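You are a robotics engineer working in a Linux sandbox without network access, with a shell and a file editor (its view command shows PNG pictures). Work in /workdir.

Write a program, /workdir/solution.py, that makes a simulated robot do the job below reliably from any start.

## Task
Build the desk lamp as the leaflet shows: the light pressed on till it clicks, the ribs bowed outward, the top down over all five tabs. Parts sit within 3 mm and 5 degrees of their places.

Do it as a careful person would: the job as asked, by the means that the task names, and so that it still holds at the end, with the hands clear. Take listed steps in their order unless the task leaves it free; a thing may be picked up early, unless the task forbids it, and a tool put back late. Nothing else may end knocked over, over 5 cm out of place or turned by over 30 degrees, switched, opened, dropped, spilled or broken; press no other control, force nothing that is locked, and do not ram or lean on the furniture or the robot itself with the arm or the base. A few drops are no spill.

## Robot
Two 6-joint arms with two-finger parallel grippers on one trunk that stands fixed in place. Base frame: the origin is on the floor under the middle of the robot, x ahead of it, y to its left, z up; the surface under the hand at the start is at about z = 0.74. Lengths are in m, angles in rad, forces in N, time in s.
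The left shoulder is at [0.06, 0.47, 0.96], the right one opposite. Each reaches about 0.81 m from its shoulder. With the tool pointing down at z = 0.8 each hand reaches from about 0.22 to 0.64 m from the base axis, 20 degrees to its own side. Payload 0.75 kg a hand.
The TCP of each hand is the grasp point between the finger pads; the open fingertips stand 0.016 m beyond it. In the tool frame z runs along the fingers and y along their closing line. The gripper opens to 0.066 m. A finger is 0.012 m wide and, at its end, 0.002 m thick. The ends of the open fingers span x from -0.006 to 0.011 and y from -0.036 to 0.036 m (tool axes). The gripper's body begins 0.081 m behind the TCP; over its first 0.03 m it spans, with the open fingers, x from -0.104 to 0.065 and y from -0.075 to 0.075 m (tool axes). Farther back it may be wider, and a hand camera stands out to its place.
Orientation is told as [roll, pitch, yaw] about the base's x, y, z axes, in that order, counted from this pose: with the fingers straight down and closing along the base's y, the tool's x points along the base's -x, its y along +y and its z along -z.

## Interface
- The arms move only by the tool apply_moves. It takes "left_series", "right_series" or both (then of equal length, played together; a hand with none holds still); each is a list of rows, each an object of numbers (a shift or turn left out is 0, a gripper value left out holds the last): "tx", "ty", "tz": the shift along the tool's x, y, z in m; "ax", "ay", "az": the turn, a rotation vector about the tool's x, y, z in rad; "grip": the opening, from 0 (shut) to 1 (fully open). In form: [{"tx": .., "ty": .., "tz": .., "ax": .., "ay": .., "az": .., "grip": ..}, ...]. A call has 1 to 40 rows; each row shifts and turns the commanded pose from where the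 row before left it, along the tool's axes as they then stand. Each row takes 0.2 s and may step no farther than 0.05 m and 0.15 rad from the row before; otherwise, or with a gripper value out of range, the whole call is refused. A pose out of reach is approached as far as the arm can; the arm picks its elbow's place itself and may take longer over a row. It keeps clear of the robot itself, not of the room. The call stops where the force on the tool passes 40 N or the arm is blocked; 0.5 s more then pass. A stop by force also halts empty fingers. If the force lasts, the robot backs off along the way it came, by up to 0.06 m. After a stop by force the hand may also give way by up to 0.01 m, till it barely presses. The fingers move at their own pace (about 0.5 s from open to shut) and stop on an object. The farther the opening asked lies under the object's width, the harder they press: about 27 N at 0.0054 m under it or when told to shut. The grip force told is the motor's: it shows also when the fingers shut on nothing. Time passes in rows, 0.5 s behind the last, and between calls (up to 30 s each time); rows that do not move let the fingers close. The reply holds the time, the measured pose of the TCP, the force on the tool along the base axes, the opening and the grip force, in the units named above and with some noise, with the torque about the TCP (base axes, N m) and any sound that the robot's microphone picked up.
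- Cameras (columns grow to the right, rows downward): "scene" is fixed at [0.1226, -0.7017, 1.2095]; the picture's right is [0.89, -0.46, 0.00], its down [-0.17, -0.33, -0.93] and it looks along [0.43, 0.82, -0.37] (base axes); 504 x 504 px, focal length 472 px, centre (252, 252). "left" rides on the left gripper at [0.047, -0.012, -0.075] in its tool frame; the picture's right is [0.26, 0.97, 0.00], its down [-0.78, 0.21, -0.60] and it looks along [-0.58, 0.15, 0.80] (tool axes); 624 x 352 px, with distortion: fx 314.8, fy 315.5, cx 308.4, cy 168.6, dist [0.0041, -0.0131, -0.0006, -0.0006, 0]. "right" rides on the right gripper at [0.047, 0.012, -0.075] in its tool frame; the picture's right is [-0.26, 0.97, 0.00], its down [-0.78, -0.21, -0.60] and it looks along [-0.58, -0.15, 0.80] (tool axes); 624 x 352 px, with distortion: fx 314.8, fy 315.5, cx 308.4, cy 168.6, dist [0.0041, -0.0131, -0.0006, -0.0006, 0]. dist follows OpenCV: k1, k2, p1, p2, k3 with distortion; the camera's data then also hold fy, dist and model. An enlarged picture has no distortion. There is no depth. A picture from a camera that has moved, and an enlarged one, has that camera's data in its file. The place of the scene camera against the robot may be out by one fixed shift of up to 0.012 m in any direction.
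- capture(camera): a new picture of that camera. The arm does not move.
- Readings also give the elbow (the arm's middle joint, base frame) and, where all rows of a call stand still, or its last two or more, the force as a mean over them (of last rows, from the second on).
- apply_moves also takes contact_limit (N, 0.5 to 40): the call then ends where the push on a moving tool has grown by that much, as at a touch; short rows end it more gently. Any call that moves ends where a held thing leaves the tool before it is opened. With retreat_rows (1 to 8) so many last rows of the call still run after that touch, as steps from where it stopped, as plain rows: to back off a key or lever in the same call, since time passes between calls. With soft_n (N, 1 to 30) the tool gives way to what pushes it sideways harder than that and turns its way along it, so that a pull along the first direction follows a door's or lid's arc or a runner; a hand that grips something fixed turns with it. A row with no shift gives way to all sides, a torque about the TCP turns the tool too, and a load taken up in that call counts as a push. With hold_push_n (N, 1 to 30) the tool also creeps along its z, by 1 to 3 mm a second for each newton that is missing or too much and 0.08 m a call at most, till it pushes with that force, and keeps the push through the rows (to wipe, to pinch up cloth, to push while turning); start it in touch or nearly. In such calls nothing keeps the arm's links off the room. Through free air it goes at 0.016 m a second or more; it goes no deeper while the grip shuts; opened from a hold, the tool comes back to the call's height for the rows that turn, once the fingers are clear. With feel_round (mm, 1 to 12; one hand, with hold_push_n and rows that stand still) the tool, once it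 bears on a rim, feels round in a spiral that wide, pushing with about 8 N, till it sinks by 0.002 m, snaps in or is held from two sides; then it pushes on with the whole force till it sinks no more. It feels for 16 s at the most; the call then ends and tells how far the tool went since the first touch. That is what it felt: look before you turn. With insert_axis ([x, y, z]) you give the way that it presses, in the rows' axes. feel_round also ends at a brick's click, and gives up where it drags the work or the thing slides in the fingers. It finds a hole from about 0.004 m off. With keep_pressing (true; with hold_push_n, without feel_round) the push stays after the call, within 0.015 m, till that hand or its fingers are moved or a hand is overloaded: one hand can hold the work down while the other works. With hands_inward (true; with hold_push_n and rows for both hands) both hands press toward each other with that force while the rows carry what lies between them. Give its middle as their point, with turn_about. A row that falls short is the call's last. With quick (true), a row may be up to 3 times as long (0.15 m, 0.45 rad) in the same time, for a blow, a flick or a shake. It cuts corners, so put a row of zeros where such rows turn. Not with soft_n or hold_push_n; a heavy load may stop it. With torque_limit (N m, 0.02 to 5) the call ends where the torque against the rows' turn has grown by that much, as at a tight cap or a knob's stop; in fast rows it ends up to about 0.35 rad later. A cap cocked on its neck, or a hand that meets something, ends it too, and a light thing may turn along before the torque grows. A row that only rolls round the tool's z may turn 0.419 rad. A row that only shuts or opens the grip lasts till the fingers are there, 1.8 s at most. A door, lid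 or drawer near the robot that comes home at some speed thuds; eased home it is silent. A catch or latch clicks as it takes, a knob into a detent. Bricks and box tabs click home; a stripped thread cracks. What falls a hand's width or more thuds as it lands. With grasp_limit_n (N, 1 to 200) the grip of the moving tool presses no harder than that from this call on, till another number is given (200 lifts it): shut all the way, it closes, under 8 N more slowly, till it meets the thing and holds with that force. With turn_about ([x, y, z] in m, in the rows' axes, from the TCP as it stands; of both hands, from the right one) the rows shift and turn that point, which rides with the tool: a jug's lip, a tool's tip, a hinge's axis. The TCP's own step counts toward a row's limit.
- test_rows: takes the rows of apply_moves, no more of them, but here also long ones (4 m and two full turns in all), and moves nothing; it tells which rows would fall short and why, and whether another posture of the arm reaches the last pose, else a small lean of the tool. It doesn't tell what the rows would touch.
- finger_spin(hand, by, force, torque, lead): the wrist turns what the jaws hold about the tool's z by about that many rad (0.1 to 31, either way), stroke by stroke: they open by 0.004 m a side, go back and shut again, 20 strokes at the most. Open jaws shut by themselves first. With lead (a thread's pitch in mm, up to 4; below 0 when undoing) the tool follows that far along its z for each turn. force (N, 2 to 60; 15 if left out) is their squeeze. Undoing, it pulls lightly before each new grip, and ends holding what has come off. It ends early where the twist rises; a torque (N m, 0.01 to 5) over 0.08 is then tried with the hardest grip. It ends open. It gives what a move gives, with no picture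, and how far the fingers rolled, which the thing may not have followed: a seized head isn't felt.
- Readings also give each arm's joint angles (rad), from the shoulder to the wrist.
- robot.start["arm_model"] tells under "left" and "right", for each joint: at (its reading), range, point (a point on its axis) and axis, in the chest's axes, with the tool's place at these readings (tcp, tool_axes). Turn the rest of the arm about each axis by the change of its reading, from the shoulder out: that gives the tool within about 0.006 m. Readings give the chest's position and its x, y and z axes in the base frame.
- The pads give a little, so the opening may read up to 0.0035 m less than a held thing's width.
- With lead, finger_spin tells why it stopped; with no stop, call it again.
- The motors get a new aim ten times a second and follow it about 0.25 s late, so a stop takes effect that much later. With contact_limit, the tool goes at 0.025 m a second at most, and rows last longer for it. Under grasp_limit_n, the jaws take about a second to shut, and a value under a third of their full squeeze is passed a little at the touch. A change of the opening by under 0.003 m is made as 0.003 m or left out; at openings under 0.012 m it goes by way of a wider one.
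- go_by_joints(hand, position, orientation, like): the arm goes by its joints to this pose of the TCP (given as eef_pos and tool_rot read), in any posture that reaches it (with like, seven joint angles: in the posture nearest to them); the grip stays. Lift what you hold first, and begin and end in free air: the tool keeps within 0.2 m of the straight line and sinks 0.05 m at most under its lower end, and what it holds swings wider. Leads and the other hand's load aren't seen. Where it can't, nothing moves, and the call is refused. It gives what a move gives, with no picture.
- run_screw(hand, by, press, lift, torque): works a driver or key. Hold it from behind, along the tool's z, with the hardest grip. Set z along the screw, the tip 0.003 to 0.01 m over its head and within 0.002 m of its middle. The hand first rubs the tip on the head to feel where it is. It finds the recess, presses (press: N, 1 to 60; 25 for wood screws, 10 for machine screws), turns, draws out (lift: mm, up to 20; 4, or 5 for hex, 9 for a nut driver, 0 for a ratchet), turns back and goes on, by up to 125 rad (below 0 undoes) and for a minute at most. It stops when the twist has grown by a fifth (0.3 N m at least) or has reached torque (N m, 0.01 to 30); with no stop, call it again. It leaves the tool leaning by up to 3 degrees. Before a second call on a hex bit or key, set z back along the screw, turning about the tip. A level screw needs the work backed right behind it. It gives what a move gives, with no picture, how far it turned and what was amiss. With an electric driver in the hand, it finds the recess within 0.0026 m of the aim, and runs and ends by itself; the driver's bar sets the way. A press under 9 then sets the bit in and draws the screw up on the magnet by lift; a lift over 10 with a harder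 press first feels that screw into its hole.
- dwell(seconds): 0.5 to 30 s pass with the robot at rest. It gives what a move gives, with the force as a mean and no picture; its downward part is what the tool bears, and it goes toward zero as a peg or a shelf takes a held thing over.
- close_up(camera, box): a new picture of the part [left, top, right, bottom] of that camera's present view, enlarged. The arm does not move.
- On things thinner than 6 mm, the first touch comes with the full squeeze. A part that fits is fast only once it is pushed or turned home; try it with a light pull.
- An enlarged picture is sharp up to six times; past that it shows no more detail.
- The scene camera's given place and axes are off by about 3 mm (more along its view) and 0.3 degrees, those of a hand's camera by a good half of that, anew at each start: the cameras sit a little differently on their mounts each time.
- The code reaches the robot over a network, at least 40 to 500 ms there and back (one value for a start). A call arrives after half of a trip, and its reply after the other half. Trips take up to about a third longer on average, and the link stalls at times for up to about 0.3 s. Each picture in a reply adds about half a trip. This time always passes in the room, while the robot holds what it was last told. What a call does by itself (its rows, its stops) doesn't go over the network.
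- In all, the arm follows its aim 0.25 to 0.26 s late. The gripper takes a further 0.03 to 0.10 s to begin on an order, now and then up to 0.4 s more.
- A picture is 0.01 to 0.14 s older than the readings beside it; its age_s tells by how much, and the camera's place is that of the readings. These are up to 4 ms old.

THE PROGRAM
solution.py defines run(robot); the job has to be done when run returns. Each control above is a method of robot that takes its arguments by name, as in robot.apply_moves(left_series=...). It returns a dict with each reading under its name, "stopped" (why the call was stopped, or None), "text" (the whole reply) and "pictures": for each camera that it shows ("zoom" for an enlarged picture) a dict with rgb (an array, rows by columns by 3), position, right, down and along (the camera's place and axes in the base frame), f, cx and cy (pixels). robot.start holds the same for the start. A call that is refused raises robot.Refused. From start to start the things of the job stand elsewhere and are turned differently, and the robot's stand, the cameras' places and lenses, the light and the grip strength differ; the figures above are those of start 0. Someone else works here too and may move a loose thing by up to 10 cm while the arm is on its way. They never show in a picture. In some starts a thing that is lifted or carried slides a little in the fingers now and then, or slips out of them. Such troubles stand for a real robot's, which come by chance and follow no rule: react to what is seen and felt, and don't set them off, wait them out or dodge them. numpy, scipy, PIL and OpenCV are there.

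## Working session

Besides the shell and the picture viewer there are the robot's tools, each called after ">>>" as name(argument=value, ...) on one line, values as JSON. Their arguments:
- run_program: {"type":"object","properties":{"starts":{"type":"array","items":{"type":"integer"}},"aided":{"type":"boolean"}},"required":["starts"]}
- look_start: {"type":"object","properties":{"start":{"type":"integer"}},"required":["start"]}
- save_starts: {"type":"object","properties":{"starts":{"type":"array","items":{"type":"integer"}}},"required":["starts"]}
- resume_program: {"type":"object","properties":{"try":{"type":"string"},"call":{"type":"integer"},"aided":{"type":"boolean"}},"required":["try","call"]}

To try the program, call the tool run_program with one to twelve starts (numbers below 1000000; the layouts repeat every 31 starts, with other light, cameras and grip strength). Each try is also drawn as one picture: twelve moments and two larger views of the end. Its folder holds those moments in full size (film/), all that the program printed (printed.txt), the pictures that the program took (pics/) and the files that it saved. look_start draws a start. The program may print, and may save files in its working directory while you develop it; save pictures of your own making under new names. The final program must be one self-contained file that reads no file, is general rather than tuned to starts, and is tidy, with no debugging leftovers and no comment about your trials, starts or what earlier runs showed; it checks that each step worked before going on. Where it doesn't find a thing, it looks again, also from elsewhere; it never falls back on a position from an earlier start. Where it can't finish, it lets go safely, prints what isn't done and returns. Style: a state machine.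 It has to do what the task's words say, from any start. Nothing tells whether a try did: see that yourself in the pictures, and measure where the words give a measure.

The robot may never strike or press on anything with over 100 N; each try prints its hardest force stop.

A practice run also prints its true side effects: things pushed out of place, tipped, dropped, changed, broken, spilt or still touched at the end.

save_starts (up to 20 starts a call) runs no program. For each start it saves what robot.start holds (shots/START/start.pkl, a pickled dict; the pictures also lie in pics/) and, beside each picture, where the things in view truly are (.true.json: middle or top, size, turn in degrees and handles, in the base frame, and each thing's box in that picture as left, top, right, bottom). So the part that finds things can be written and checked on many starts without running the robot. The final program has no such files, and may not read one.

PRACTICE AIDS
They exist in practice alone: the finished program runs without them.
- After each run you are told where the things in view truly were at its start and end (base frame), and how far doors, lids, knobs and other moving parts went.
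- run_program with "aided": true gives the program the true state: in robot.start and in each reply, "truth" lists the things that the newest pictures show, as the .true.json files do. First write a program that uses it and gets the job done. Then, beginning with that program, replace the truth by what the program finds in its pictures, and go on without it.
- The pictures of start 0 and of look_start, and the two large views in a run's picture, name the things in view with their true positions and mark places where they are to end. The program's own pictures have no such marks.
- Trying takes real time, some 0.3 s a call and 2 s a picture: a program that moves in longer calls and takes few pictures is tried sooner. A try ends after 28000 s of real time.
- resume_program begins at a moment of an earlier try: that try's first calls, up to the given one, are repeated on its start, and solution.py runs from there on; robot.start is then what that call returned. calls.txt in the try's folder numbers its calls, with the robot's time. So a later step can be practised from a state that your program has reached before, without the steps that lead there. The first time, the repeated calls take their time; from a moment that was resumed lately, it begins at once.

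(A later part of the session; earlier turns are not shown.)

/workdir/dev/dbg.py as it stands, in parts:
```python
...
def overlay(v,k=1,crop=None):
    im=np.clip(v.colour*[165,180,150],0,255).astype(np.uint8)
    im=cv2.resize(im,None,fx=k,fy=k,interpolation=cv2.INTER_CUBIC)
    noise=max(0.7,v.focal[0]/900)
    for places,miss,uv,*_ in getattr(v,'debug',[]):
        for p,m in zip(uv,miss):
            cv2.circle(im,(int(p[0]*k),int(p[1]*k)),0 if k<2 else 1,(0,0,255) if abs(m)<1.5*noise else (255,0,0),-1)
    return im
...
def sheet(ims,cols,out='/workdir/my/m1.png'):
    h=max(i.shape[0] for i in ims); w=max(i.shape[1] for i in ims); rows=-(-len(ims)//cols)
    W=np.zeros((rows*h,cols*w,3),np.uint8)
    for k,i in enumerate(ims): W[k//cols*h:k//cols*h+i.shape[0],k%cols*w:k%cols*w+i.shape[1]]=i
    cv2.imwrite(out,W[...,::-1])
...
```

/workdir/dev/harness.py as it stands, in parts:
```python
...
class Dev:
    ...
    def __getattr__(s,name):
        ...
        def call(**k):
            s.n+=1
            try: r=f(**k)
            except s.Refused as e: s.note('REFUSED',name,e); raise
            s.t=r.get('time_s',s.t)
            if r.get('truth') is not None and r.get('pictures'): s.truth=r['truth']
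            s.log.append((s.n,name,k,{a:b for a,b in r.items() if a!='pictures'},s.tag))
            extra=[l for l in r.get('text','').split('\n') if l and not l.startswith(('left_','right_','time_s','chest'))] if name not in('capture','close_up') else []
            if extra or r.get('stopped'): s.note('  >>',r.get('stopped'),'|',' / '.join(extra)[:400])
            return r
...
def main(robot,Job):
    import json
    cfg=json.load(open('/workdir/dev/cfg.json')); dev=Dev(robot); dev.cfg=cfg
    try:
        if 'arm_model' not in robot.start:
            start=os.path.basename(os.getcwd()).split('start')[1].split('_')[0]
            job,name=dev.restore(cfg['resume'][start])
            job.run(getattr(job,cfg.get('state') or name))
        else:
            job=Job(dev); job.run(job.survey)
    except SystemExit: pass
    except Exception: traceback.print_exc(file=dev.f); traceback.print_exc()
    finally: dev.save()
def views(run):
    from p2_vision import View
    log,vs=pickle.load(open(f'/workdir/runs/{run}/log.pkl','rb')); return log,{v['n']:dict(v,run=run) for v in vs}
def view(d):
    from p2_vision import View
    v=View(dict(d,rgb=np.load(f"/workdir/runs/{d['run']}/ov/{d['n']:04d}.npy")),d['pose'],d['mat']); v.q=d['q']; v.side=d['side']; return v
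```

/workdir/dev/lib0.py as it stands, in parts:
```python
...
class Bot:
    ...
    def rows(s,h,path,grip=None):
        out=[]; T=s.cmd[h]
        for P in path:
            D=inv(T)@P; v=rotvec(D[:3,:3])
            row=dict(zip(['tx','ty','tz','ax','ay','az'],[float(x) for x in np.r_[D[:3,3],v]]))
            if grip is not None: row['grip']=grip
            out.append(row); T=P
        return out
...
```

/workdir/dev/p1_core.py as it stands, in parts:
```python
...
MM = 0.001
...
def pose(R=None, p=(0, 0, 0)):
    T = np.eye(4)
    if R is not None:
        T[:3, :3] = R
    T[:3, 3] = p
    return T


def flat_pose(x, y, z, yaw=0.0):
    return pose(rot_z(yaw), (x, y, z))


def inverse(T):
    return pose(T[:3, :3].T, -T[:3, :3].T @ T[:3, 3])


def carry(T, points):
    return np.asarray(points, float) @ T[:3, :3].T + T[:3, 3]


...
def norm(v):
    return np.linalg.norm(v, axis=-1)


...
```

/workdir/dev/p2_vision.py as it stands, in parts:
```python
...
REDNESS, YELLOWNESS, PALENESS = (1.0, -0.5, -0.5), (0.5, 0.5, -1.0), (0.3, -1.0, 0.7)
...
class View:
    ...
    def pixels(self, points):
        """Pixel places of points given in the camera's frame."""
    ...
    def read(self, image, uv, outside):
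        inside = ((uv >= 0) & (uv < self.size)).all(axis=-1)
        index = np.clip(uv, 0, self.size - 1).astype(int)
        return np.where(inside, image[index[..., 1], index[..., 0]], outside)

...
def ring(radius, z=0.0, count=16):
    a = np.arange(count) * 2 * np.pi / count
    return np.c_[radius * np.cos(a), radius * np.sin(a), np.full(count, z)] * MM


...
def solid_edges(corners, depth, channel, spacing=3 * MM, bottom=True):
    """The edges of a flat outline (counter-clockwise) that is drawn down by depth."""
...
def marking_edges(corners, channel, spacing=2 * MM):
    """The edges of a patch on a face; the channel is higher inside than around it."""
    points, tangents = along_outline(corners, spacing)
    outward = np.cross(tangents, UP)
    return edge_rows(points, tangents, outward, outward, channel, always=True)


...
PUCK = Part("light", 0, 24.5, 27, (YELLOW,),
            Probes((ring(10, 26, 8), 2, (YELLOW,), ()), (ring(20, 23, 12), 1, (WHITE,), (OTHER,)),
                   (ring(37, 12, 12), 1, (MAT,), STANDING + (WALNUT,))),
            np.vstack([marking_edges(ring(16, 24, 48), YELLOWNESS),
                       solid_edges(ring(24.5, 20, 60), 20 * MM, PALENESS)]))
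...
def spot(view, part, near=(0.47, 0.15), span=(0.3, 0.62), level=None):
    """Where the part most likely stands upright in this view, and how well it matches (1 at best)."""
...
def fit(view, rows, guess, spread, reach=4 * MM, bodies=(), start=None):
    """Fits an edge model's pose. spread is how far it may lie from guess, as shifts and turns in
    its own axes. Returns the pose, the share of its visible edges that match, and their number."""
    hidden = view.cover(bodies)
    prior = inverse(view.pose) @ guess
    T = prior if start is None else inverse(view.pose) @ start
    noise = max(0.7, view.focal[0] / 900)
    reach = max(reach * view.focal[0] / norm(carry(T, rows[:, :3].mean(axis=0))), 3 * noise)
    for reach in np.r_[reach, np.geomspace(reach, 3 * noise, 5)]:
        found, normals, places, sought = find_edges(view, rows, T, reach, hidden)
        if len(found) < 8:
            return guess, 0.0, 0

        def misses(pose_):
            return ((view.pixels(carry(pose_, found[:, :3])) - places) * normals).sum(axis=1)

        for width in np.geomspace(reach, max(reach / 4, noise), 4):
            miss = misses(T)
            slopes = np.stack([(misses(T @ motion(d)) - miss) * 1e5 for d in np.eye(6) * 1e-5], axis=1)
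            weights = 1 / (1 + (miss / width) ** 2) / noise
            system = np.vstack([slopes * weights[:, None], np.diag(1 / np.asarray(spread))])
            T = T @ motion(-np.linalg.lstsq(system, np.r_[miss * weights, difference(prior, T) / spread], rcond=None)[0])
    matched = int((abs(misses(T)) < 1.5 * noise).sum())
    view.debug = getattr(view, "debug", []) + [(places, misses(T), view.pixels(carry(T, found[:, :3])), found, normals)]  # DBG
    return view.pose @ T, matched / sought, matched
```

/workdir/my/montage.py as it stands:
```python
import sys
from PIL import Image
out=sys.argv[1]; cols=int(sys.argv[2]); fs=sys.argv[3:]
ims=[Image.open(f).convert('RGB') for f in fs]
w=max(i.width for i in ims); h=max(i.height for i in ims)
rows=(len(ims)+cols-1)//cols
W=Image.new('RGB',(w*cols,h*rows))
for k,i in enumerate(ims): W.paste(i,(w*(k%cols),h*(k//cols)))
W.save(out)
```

>>> run_program(starts=[0,5,19,30], aided=true)

```text
start 0: the program ran to its end; ended at 140 s after 85 calls; force stops 0; side effects: none; picture: runs/012_start0/film.png
truly, at the start (base frame, m): lamp base middle [0.426, 0.095, 0.756], turned -87.0 degrees; shade tube middle [0.576, 0.069, 0.795], turned -148.0 degrees; plywood rib middle [0.513, -0.091, 0.816], turned 161.0 degrees; plywood rib middle [0.499, -0.135, 0.816], turned 161.0 degrees; plywood rib middle [0.484, -0.179, 0.816], turned 161.0 degrees; plywood rib middle [0.469, -0.222, 0.816], turned 161.0 degrees; plywood rib middle [0.455, -0.266, 0.816], turned 161.0 degrees; lamp top middle [0.641, 0.318, 0.753], turned 76.0 degrees; puck light middle [0.574, 0.173, 0.753], turned 45.0 degrees; slotted block middle [0.491, -0.181, 0.75], turned -109.0 degrees
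truly, at the end (base frame, m): lamp base middle [0.432, 0.261, 0.756], turned -98.0 degrees; shade tube middle [0.576, 0.069, 0.795], turned -148.0 degrees; plywood rib middle [0.513, -0.091, 0.816], turned 161.0 degrees; plywood rib middle [0.499, -0.135, 0.816], turned 161.0 degrees; plywood rib middle [0.484, -0.179, 0.816], turned 161.0 degrees; plywood rib middle [0.469, -0.222, 0.816], turned 161.0 degrees; plywood rib middle [0.455, -0.266, 0.816], turned 161.0 degrees; lamp top middle [0.641, 0.318, 0.753], turned 76.0 degrees; puck light middle [0.574, 0.173, 0.753], turned 45.0 degrees; slotted block middle [0.491, -0.181, 0.75], turned -109.0 degrees; leaflet middle [0.88, -0.029, 0.873], turned -87.0 degrees
Traceback (most recent call last):
  File "/workdir/dev/harness.py", line 55, in main
    job=Job(dev); job.run(job.survey)
                  ~~~~~~~^^^^^^^^^^^^
  File "/workdir/dev/p5_job.py", line 35, in run
    state = state()
  File "/workdir/dev/p5_job.py", line 252, in fit_light
    held = self.take_upright("light")
  File "/workdir/dev/p5_job.py", line 244, in take_upright
    self.shift(name, np.zeros((0, 4)), self.obstacles(name))
    ~~~~~~~~~~^^^^^^^^^^^^^^^^^^^^^^^^^^^^^^^^^^^^^^^^^^^^^^
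  File "/workdir/dev/p5_job.py", line 186, in shift
    held = self.take(arm, name, turn, lean)
  File "/workdir/dev/p5_job.py", line 160, in take
    grasp = pinch(arm.side, part, self.measure(arm, name), turn, lean)
                                  ~~~~~~~~~~~~^^^^^^^^^^^
  File "/workdir/dev/p5_job.py", line 144, in measure
    raise Trouble(f"the {name} is not where it was")
p1_core.Trouble: the light is not where it was

start 5: the program ran to its end; ended at 149 s after 83 calls; force stops 0; side effects: none; picture: runs/012_start5/film.png
truly, at the start (base frame, m): lamp base middle [0.579, 0.13, 0.756], turned -130.0 degrees; shade tube middle [0.413, 0.049, 0.795], turned -73.0 degrees; plywood rib middle [0.3, -0.053, 0.816], turned -146.0 degrees; plywood rib middle [0.325, -0.091, 0.816], turned -146.0 degrees; plywood rib middle [0.351, -0.129, 0.816], turned -146.0 degrees; plywood rib middle [0.377, -0.167, 0.816], turned -146.0 degrees; plywood rib middle [0.403, -0.206, 0.816], turned -146.0 degrees; lamp top middle [0.457, 0.501, 0.753], turned -91.0 degrees; puck light middle [0.328, 0.219, 0.753], turned 13.0 degrees; slotted block middle [0.357, -0.126, 0.75], turned -56.0 degrees
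truly, at the end (base frame, m): lamp base middle [0.444, 0.27, 0.756], turned -136.0 degrees; shade tube middle [0.413, 0.049, 0.795], turned -73.0 degrees; plywood rib middle [0.3, -0.053, 0.816], turned -146.0 degrees; plywood rib middle [0.325, -0.091, 0.816], turned -146.0 degrees; plywood rib middle [0.377, -0.167, 0.816], turned -146.0 degrees; plywood rib middle [0.403, -0.206, 0.816], turned -146.0 degrees; lamp top middle [0.457, 0.501, 0.753], turned -91.0 degrees; puck light middle [0.328, 0.219, 0.753], turned 13.0 degrees; slotted block middle [0.357, -0.126, 0.75], turned -56.0 degrees
Traceback (most recent call last):
  File "/workdir/dev/harness.py", line 55, in main
    job=Job(dev); job.run(job.survey)
                  ~~~~~~~^^^^^^^^^^^^
  File "/workdir/dev/p5_job.py", line 35, in run
    state = state()
  File "/workdir/dev/p5_job.py", line 252, in fit_light
    held = self.take_upright("light")
  File "/workdir/dev/p5_job.py", line 246, in take_upright
    held = self.take(self.left, name, turn, lean)
  File "/workdir/dev/p5_job.py", line 160, in take
    grasp = pinch(arm.side, part, self.measure(arm, name), turn, lean)
                                  ~~~~~~~~~~~~^^^^^^^^^^^
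  File "/workdir/dev/p5_job.py", line 144, in measure
    raise Trouble(f"the {name} is not where it was")
p1_core.Trouble: the light is not where it was

start 19: the program ran to its end; ended at 152 s after 91 calls; force stops 0; side effects: none; picture: runs/012_start19/film.png
truly, at the start (base frame, m): lamp base middle [0.564, 0.117, 0.756], turned 93.0 degrees; shade tube middle [0.383, -0.035, 0.795], turned 88.0 degrees; plywood rib middle [0.424, -0.116, 0.816], turned 144.0 degrees; plywood rib middle [0.397, -0.153, 0.816], turned 144.0 degrees; plywood rib middle [0.37, -0.19, 0.816], turned 144.0 degrees; plywood rib middle [0.343, -0.227, 0.816], turned 144.0 degrees; plywood rib middle [0.316, -0.265, 0.816], turned 144.0 degrees; lamp top middle [0.447, 0.367, 0.753], turned 58.0 degrees; puck light middle [0.594, 0.311, 0.753], turned 105.0 degrees; slotted block middle [0.375, -0.194, 0.75], turned -126.0 degrees
truly, at the end (base frame, m): lamp base middle [0.416, 0.249, 0.756], turned 88.0 degrees; shade tube middle [0.383, -0.035, 0.795], turned 88.0 degrees; plywood rib middle [0.424, -0.116, 0.816], turned 144.0 degrees; plywood rib middle [0.397, -0.153, 0.816], turned 144.0 degrees; plywood rib middle [0.37, -0.19, 0.816], turned 144.0 degrees; plywood rib middle [0.343, -0.227, 0.816], turned 144.0 degrees; plywood rib middle [0.316, -0.265, 0.816], turned 144.0 degrees; lamp top middle [0.495, 0.399, 0.753], turned 63.0 degrees; puck light middle [0.594, 0.311, 0.753], turned 105.0 degrees; leaflet middle [0.757, 0.005, 0.873], turned -91.0 degrees; slotted block middle [0.375, -0.194, 0.75], turned -126.0 degrees
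Traceback (most recent call last):
  File "/workdir/dev/harness.py", line 55, in main
    job=Job(dev); job.run(job.survey)
                  ~~~~~~~^^^^^^^^^^^^
  File "/workdir/dev/p5_job.py", line 35, in run
    state = state()
  File "/workdir/dev/p5_job.py", line 252, in fit_light
    held = self.take_upright("light")
  File "/workdir/dev/p5_job.py", line 244, in take_upright
    self.shift(name, np.zeros((0, 4)), self.obstacles(name))
    ~~~~~~~~~~^^^^^^^^^^^^^^^^^^^^^^^^^^^^^^^^^^^^^^^^^^^^^^
  File "/workdir/dev/p5_job.py", line 186, in shift
    held = self.take(arm, name, turn, lean)
  File "/workdir/dev/p5_job.py", line 160, in take
    grasp = pinch(arm.side, part, self.measure(arm, name), turn, lean)
                                  ~~~~~~~~~~~~^^^^^^^^^^^
  File "/workdir/dev/p5_job.py", line 144, in measure
    raise Trouble(f"the {name} is not where it was")
p1_core.Trouble: the light is not where it was

start 30: the program ran to its end; ended at 74 s after 38 calls; force stops 0; side effects: none; picture: runs/012_start30/film.png
truly, at the start (base frame, m): lamp base middle [0.409, 0.266, 0.756], turned 90.0 degrees; shade tube middle [0.549, 0.186, 0.795], turned -28.0 degrees; plywood rib middle [0.476, -0.022, 0.816], turned 160.0 degrees; plywood rib middle [0.461, -0.065, 0.816], turned 160.0 degrees; plywood rib middle [0.445, -0.109, 0.816], turned 160.0 degrees; plywood rib middle [0.43, -0.152, 0.816], turned 160.0 degrees; plywood rib middle [0.415, -0.195, 0.816], turned 160.0 degrees; lamp top middle [0.547, 0.502, 0.753], turned 128.0 degrees; puck light middle [0.365, 0.058, 0.753], turned -165.0 degrees; slotted block middle [0.452, -0.111, 0.75], turned -110.0 degrees; leaflet middle [0.749, 0.236, 0.873], turned -89.0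 degrees
truly, at the end (base frame, m): lamp base middle [0.424, 0.191, 0.756], turned 93.0 degrees; shade tube middle [0.549, 0.186, 0.795], turned -28.0 degrees; plywood rib middle [0.476, -0.022, 0.816], turned 160.0 degrees; plywood rib middle [0.461, -0.065, 0.816], turned 160.0 degrees; plywood rib middle [0.445, -0.109, 0.816], turned 160.0 degrees; plywood rib middle [0.43, -0.152, 0.816], turned 160.0 degrees; plywood rib middle [0.415, -0.195, 0.816], turned 160.0 degrees; lamp top middle [0.547, 0.502, 0.753], turned 128.0 degrees; puck light middle [0.365, 0.058, 0.753], turned -165.0 degrees; leaflet middle [0.749, 0.236, 0.873], turned -89.0 degrees; slotted block middle [0.452, -0.111, 0.75], turned -110.0 degrees
Traceback (most recent call last):
  File "/workdir/dev/harness.py", line 55, in main
    job=Job(dev); job.run(job.survey)
                  ~~~~~~~^^^^^^^^^^^^
  File "/workdir/dev/p5_job.py", line 35, in run
    state = state()
  File "/workdir/dev/p5_job.py", line 228, in slide_base
    held = self.take(arm, "base", turn, lean)
  File "/workdir/dev/p5_job.py", line 160, in take
    grasp = pinch(arm.side, part, self.measure(arm, name), turn, lean)
                                  ~~~~~~~~~~~~^^^^^^^^^^^
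  File "/workdir/dev/p5_job.py", line 144, in measure
    raise Trouble(f"the {name} is not where it was")
p1_core.Trouble: the base is not where it was
```

```bash
cd /workdir; sed -i 's/except Exception: traceback.print_exc(file=dev.f); traceback.print_exc()/except Exception as e: traceback.print_exc(file=dev.f); print("CRASH",repr(e))/' dev/harness.py; grep -v "^ *File\|^    " runs/012_start5/notes.txt | cut -c1-230; echo; grep -v "^ *File\|^    " runs/012_start30/notes.txt | tail -8 | cut -c1-230; grep "measure\|gripped\|slid\|base\|spotted" runs/012_start19/notes.txt | cut -c1-200
```

```text
0|0 == survey real 0
2|4   >> None | right joints allow a turn about the tool's z of: [2.269, -3.84]
15|19   spotted base 0.804 [638.0 138.3 765.0]
17|23   >> None | left joints allow a turn about the tool's z of: [2.967, -2.967]
18|23   sight left 0.875 0.933 209 d [-45.0 -0.5 -3.4] tilt 7.0
19|26   >> None | left joints allow a turn about the tool's z of: [2.967, -2.967]
21|30   >> None | left joints allow a turn about the tool's z of: [4.014, -1.92]
22|30   sight left 1.000 0.986 214 d [1.6 2.3 -2.3] tilt 0.413
23|32   >> None | left joints allow a turn about the tool's z of: [4.014, -2.094]
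25|37   >> None | left joints allow a turn about the tool's z of: [2.094, -3.84]
26|37   sight left 1.000 0.909 200 d [-1.01 -0.92 0.72] tilt 0.418
27|39   >> None | left joints allow a turn about the tool's z of: [2.094, -3.84]
29|43   >> None | left joints allow a turn about the tool's z of: [3.142, -2.967]
30|43   sight left 1.000 0.943 198 d [0.1 1.8 -2.1] tilt 0.155
30|43   calibrated left 4 [-0.0 0.5 -6.3 -116.2 16.9 -5.7 -3.5 -1.5 0.9 1.2 -0.7 -1.2 0.0 -0.4 -0.8] worst [0.7 0.4 1.3 4.7 5.3 2.4]
33|50   >> None | right joints allow a turn about the tool's z of: [2.967, -2.967]
34|50   sight right 0.946 0.972 205 d [7.9 23.9 -8.4] tilt 4.4
35|53   >> None | right joints allow a turn about the tool's z of: [2.967, -2.967]
37|57   >> None | right joints allow a turn about the tool's z of: [3.84, -2.094]
38|57   sight right 0.768 0.952 199 d [6.8 5.1 13.1] tilt 3.3
39|60   >> None | right joints allow a turn about the tool's z of: [3.84, -2.094]
41|62   sight right 0.821 0.937 193 d [1.8 -0.1 -1.2] tilt 0.164
41|62   calibrated right 3 [20.9 -17.4 13.0 -69.3 -22.5 -10.5 16.6 4.0 1.5 -0.4 -0.1 -1.2 1.2 0.1 0.1] worst [0.6 0.5 1.3 3.9 5.1 2.5]
41|62   spotted block 0.732 [356.2 -130.0 760.0]
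41|62   spotted light 1.000 [328.4 211.8 740.0]
41|62   spotted tube 0.844 [416.2 43.3 740.0]
41|62   spotted top 1.000 [461.3 497.7 746.0]
41|62 == make_room real 104
41|62 == slide_base real 104
44|80   >> None | left joints allow a turn about the tool's z of: [2.967, -2.967]
45|80   measure base 0.714 0.930 185 d [-0.36 1.23 0.09] tilt 0.082
46|83   >> None | left joints allow a turn about the tool's z of: [2.967, -2.967]
47|85   >> None | left joints allow a turn about the tool's z of: [2.967, -2.967]
47|85    settle left [0.02 1.17 0.30] [-0.13 -0.36 0.06] trim [-1.0 2.9 -7.7 -2.0 8.0 -0.7]
48|85   measure base 1.000 0.975 118 d [-0.48 0.90 -0.11] tilt 0.176
49|88   >> None | left joints allow a turn about the tool's z of: [2.967, -2.967]
49|88   at grasp [-0.2 1.3 -2.6] [-0.16 0.10 0.07]
50|89   >> None | left joints allow a turn about the tool's z of: [2.967, -2.967]
50|89   gripped base 15.5 33.3
51|89   measure base 1.000 0.918 90 d [0.06 -0.13 0.29] tilt 0.167
51|89   in hand base [3.7 -0.6 20.2]
52|95   >> None | left joints allow a turn about the tool's z of: [2.793, -3.316]
52|95   slid [-4.9 -6.4 2.7] [0.15 -0.81 0.53] 15.5
53|96   >> None | left joints allow a turn about the tool's z of: [2.793, -3.316]
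54|97   >> None | left joints allow a turn about the tool's z of: [2.793, -3.316]
55|100   >> None | left joints allow a turn about the tool's z of: [2.793, -3.142]
56|101   >> None | left joints allow a turn about the tool's z of: [2.793, -3.142]
57|103   >> None | left joints allow a turn about the tool's z of: [2.793, -3.142]
59|107   >> None | left joints allow a turn about the tool's z of: [2.967, -2.967]
60|107   sight left 1.000 0.942 245 d [3.7 -5.8 -0.5] tilt 0.345
61|109   >> None | left joints allow a turn about the tool's z of: [2.967, -2.967]
63|113   >> None | left joints allow a turn about the tool's z of: [4.189, -1.745]
64|113   sight left 1.000 0.932 221 d [0.8 1.5 -0.1] tilt 0.417
65|116   >> None | left joints allow a turn about the tool's z of: [4.363, -1.745]
67|120   >> None | left joints allow a turn about the tool's z of: [5.411, -0.524]
68|120   sight left 1.000 0.971 232 d [0.14 1.04 0.34] tilt 0.084
69|123   >> None | left joints allow a turn about the tool's z of: [5.411, -0.524]
71|129   >> None | left joints allow a turn about the tool's z of: [1.745, -4.189]
72|129   sight left 1.000 0.904 217 d [-0.41 0.02 0.32] tilt 0.071
73|131   >> None | left joints allow a turn about the tool's z of: [1.745, -4.189]
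75|135   >> None | left joints allow a turn about the tool's z of: [0.524, -5.411]
76|135   sight left 1.000 0.959 231 d [-0.02 0.19 0.34] tilt 0.049
76|135   calibrated left 5 [46.2 -2.9 -1.0 -117.7 20.3 0.4 -0.9 -15.7 -14.1 2.2 -1.4 -0.9 -0.0 0.5 -0.4] worst [0.7 0.5 1.3 4.8 4.9 3.0]
76|135   base [-10.4 -8.0 0.0] -5.6 True
76|135 == fit_light real 193
77|138   >> None | left joints allow a turn about the tool's z of: [0.524, -5.585]
79|144   >> None | left joints allow a turn about the tool's z of: [3.316, -2.618]
80|144   measure light 1.000 0.742 89 d [-1.1 4.7 -1.0] tilt 0.010
81|146   >> None | left joints allow a turn about the tool's z of: [3.316, -2.618]
82|149   >> None | left joints allow a turn about the tool's z of: [3.316, -2.618]
82|149    settle left [-0.91 -1.09 0.79] [0.03 0.01 0.06] trim [0.4 -0.8 -4.0 -1.3 8.1 -0.5]
83|149   measure light 1.000 0.250 30 d [0.03 0.75 -0.18] tilt 0.098
Traceback (most recent call last):
p1_core.Trouble: the light is not where it was

34|67   >> None | left joints allow a turn about the tool's z of: [2.967, -2.967]
35|67   measure base 0.679 0.967 178 d [-0.79 0.43 0.09] tilt 0.138
36|70   >> None | left joints allow a turn about the tool's z of: [2.967, -2.967]
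37|73   >> None | left joints allow a turn about the tool's z of: [2.967, -2.967]
37|73    settle left [-0.1 -0.5 2.2] [0.07 -0.03 -0.17] trim [0.4 -3.8 -0.8 1.4 5.1 1.8]
38|73   measure base 1.000 0.000 0 d [0.00 0.00 0.00] tilt 0.000
Traceback (most recent call last):
p1_core.Trouble: the base is not where it was
14|15   spotted base 0.857 [532.0 120.7 765.0]
32|42   spotted block 0.794 [378.8 -191.2 760.0]
32|42   spotted light 0.937 [603.2 304.5 740.0]
32|42   spotted tube 0.432 [388.7 -36.3 740.0]
32|42   spotted top 1.000 [457.0 362.6 746.0]
36|57   measure top 0.768 0.967 146 d [-0.4 2.7 0.9] tilt 0.080
39|62   measure top 1.000 0.919 113 d [0.20 0.66 0.45] tilt 0.138
41|66   gripped top 32.5 28.4
42|66   measure top 1.000 0.933 83 d [0.60 0.98 0.19] tilt 0.362
47|76 == slide_base real 118
51|82   measure base 0.714 0.955 189 d [0.17 1.23 0.09] tilt 0.155
55|89   measure base 1.000 0.914 127 d [0.19 0.40 -0.32] tilt 0.219
57|92   gripped base 15.4 29.2
58|92   measure base 1.000 0.895 85 d [-0.08 0.11 0.19] tilt 0.192
58|92   in hand base [7.6 1.0 18.0]
59|98   slid [-7.2 -5.2 2.0] [0.09 -1.21 0.56] 15.4
83|136   base [3.0 -13.5 0.0] -5.1 True
87|145   measure light 1.000 0.450 54 d [1.2 3.9 -0.7] tilt 0.057
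91|151   measure light 1.000 0.200 24 d [-0.94 -0.97 0.26] tilt 0.072
    grasp = pinch(arm.side, part, self.measure(arm, name), turn, lean)
  File "/workdir/dev/p5_job.py", line 144, in measure
```

```bash
cd /workdir; sed -i "s/('left_','right_','time_s','chest')/('left_','right_','time_s','chest','left joints','right joints')/" dev/harness.py; python3 my/montage.py my/m1.png 3 runs/012_start5/ov/00{45,48,51,80,83}.jpg runs/012_start19/ov/00{36,39,42,91}.jpg
```

```text
(no output)
```

View /workdir/my/m1.png

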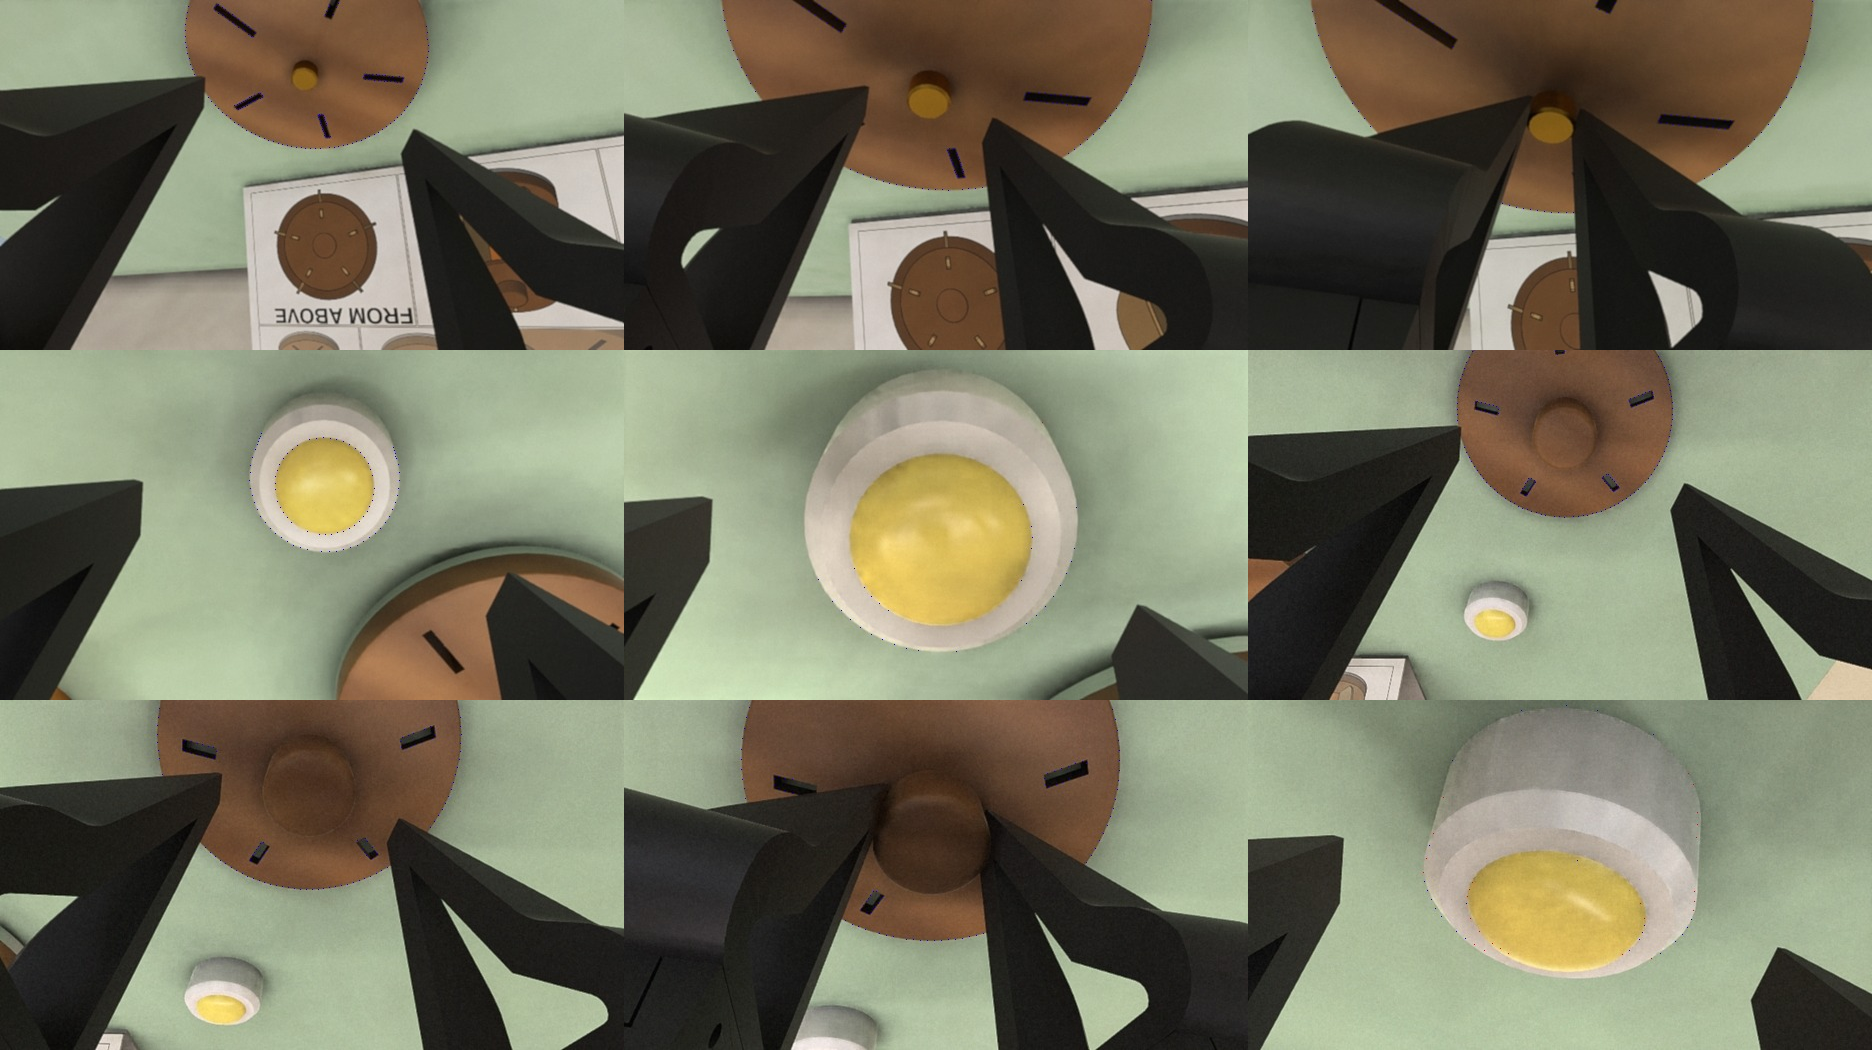

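```bash
cd /workdir; python3 - <<'E'
s=open('dev/p2_vision.py').read()
s=s.replace('''    noise = max(0.7, view.focal[0] / 900)
    reach = max(reach * view.focal[0] / norm(carry(T, rows[:, :3].mean(axis=0))), 3 * noise)
''','''    scale = view.focal[0] / norm(carry(T, rows[:, :3].mean(axis=0)))
    noise = max(0.7, 0.2 * MM * scale)
    reach = max(reach * scale, 3 * noise)
''')
open('dev/p2_vision.py','w').write(s)
E
cat > dev/t7.py <<'E'
import sys; sys.path.insert(0,'/workdir/dev')
from harness import *; from dbg import *
np.set_printoptions(suppress=True,linewidth=200,precision=2)
V=[]
for r,ns in (('012_start5',(80,83)),('012_start19',(87,91)),('012_start0',None)):
    log,vs=views(r)
    for n in ns or sorted(vs)[-2:]:
        v=view(vs[n]); tr=[t for t in vs[n]['truth'] if t['name']=='puck light'][0]
        T,sc=spot(v,PUCK,tr['centre'][:2],(0.03,0.03)); V.append([v,T])
def model(p):
    R,h1,r2,h2,r3,z0=p
    return np.vstack([marking_edges(ring(r3,h2,48),YELLOWNESS),solid_edges(ring(R,h1,60),(h1-z0)*MM,PALENESS),solid_edges(ring(r2,h2,60),0,PALENESS,bottom=False)[:0]])
p=np.array([24.5,20,21,24,16,0.])
for it in range(6):
    data=[]
    for x in V:
        v,T=x; v.debug=[]; T2,sh,n=fit(v,model(p),T,[0.01,0.01,0.001,0.003,0.003,0.01],3*MM); x[1]=flat_pose(*T2[:2,3],0.74)
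        places,miss,uv,found,nr=v.debug[-1]; data.append((v,inverse(v.pose)@T2,found,nr,places)); 
        if it in(0,5): print('%.2f'%sh,(T2[2,3]-0.74)*1000//0.1/10,end=' | ')
    def f(x):
        out=[]
        for k,(v,T,found,nr,places) in enumerate(data):
            P=found[:,:3].copy(); dome=found[:,15]>0
            P[dome,:2]*=1+x[0]/p[4]; P[dome,2]+=x[1]*MM; up=~dome&(found[:,11]>0.9); P[up,2]+=x[2]*MM; P[~dome,:2]*=1+x[3]/p[0]
            out.append(((v.pixels(carry(T@pose(None,x[4+3*k:7+3*k]*MM),P))-places)*nr).sum(1)); out.append([(x[6+3*k]+(v.pose@T)[2,3]*1000-740)*2])
        return np.concatenate(out)
    r=least_squares(f,np.zeros(4+3*len(data)),loss='soft_l1'); p[4]+=r.x[0]; p[3]+=r.x[1]; p[1]+=r.x[2]; p[0]+=r.x[3]; print(p,np.abs(r.fun).mean())
sheet([overlay(v,2)[:,250:950] for v,T in V[1::2]],3)
E
python3 dev/t7.py
```

```text
0.76 -1.2 | 0.80 -1.3 | 0.46 0.0 | 0.43 0.5 | 0.47 -1.3 | 0.36 -0.6 | [24.41 19.79 21.   23.53 15.93  0.  ] 0.5690989625798748
[24.43 19.63 21.   23.31 15.93  0.  ] 0.5902158386684287
[24.44 19.54 21.   23.05 15.97  0.  ] 0.6016586353800734
[24.56 18.76 21.   22.28 16.07  0.  ] 0.44642021764474293
[24.6  18.5  21.   22.16 16.08  0.  ] 0.356288844321559
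0.78 -0.6 | 0.84 -0.2 | 0.65 0.7 | 0.63 0.6 | 0.58 -0.4 | 0.59 -0.2 | [24.62 18.49 21.   22.16 16.09  0.  ] 0.3397290189309645
```

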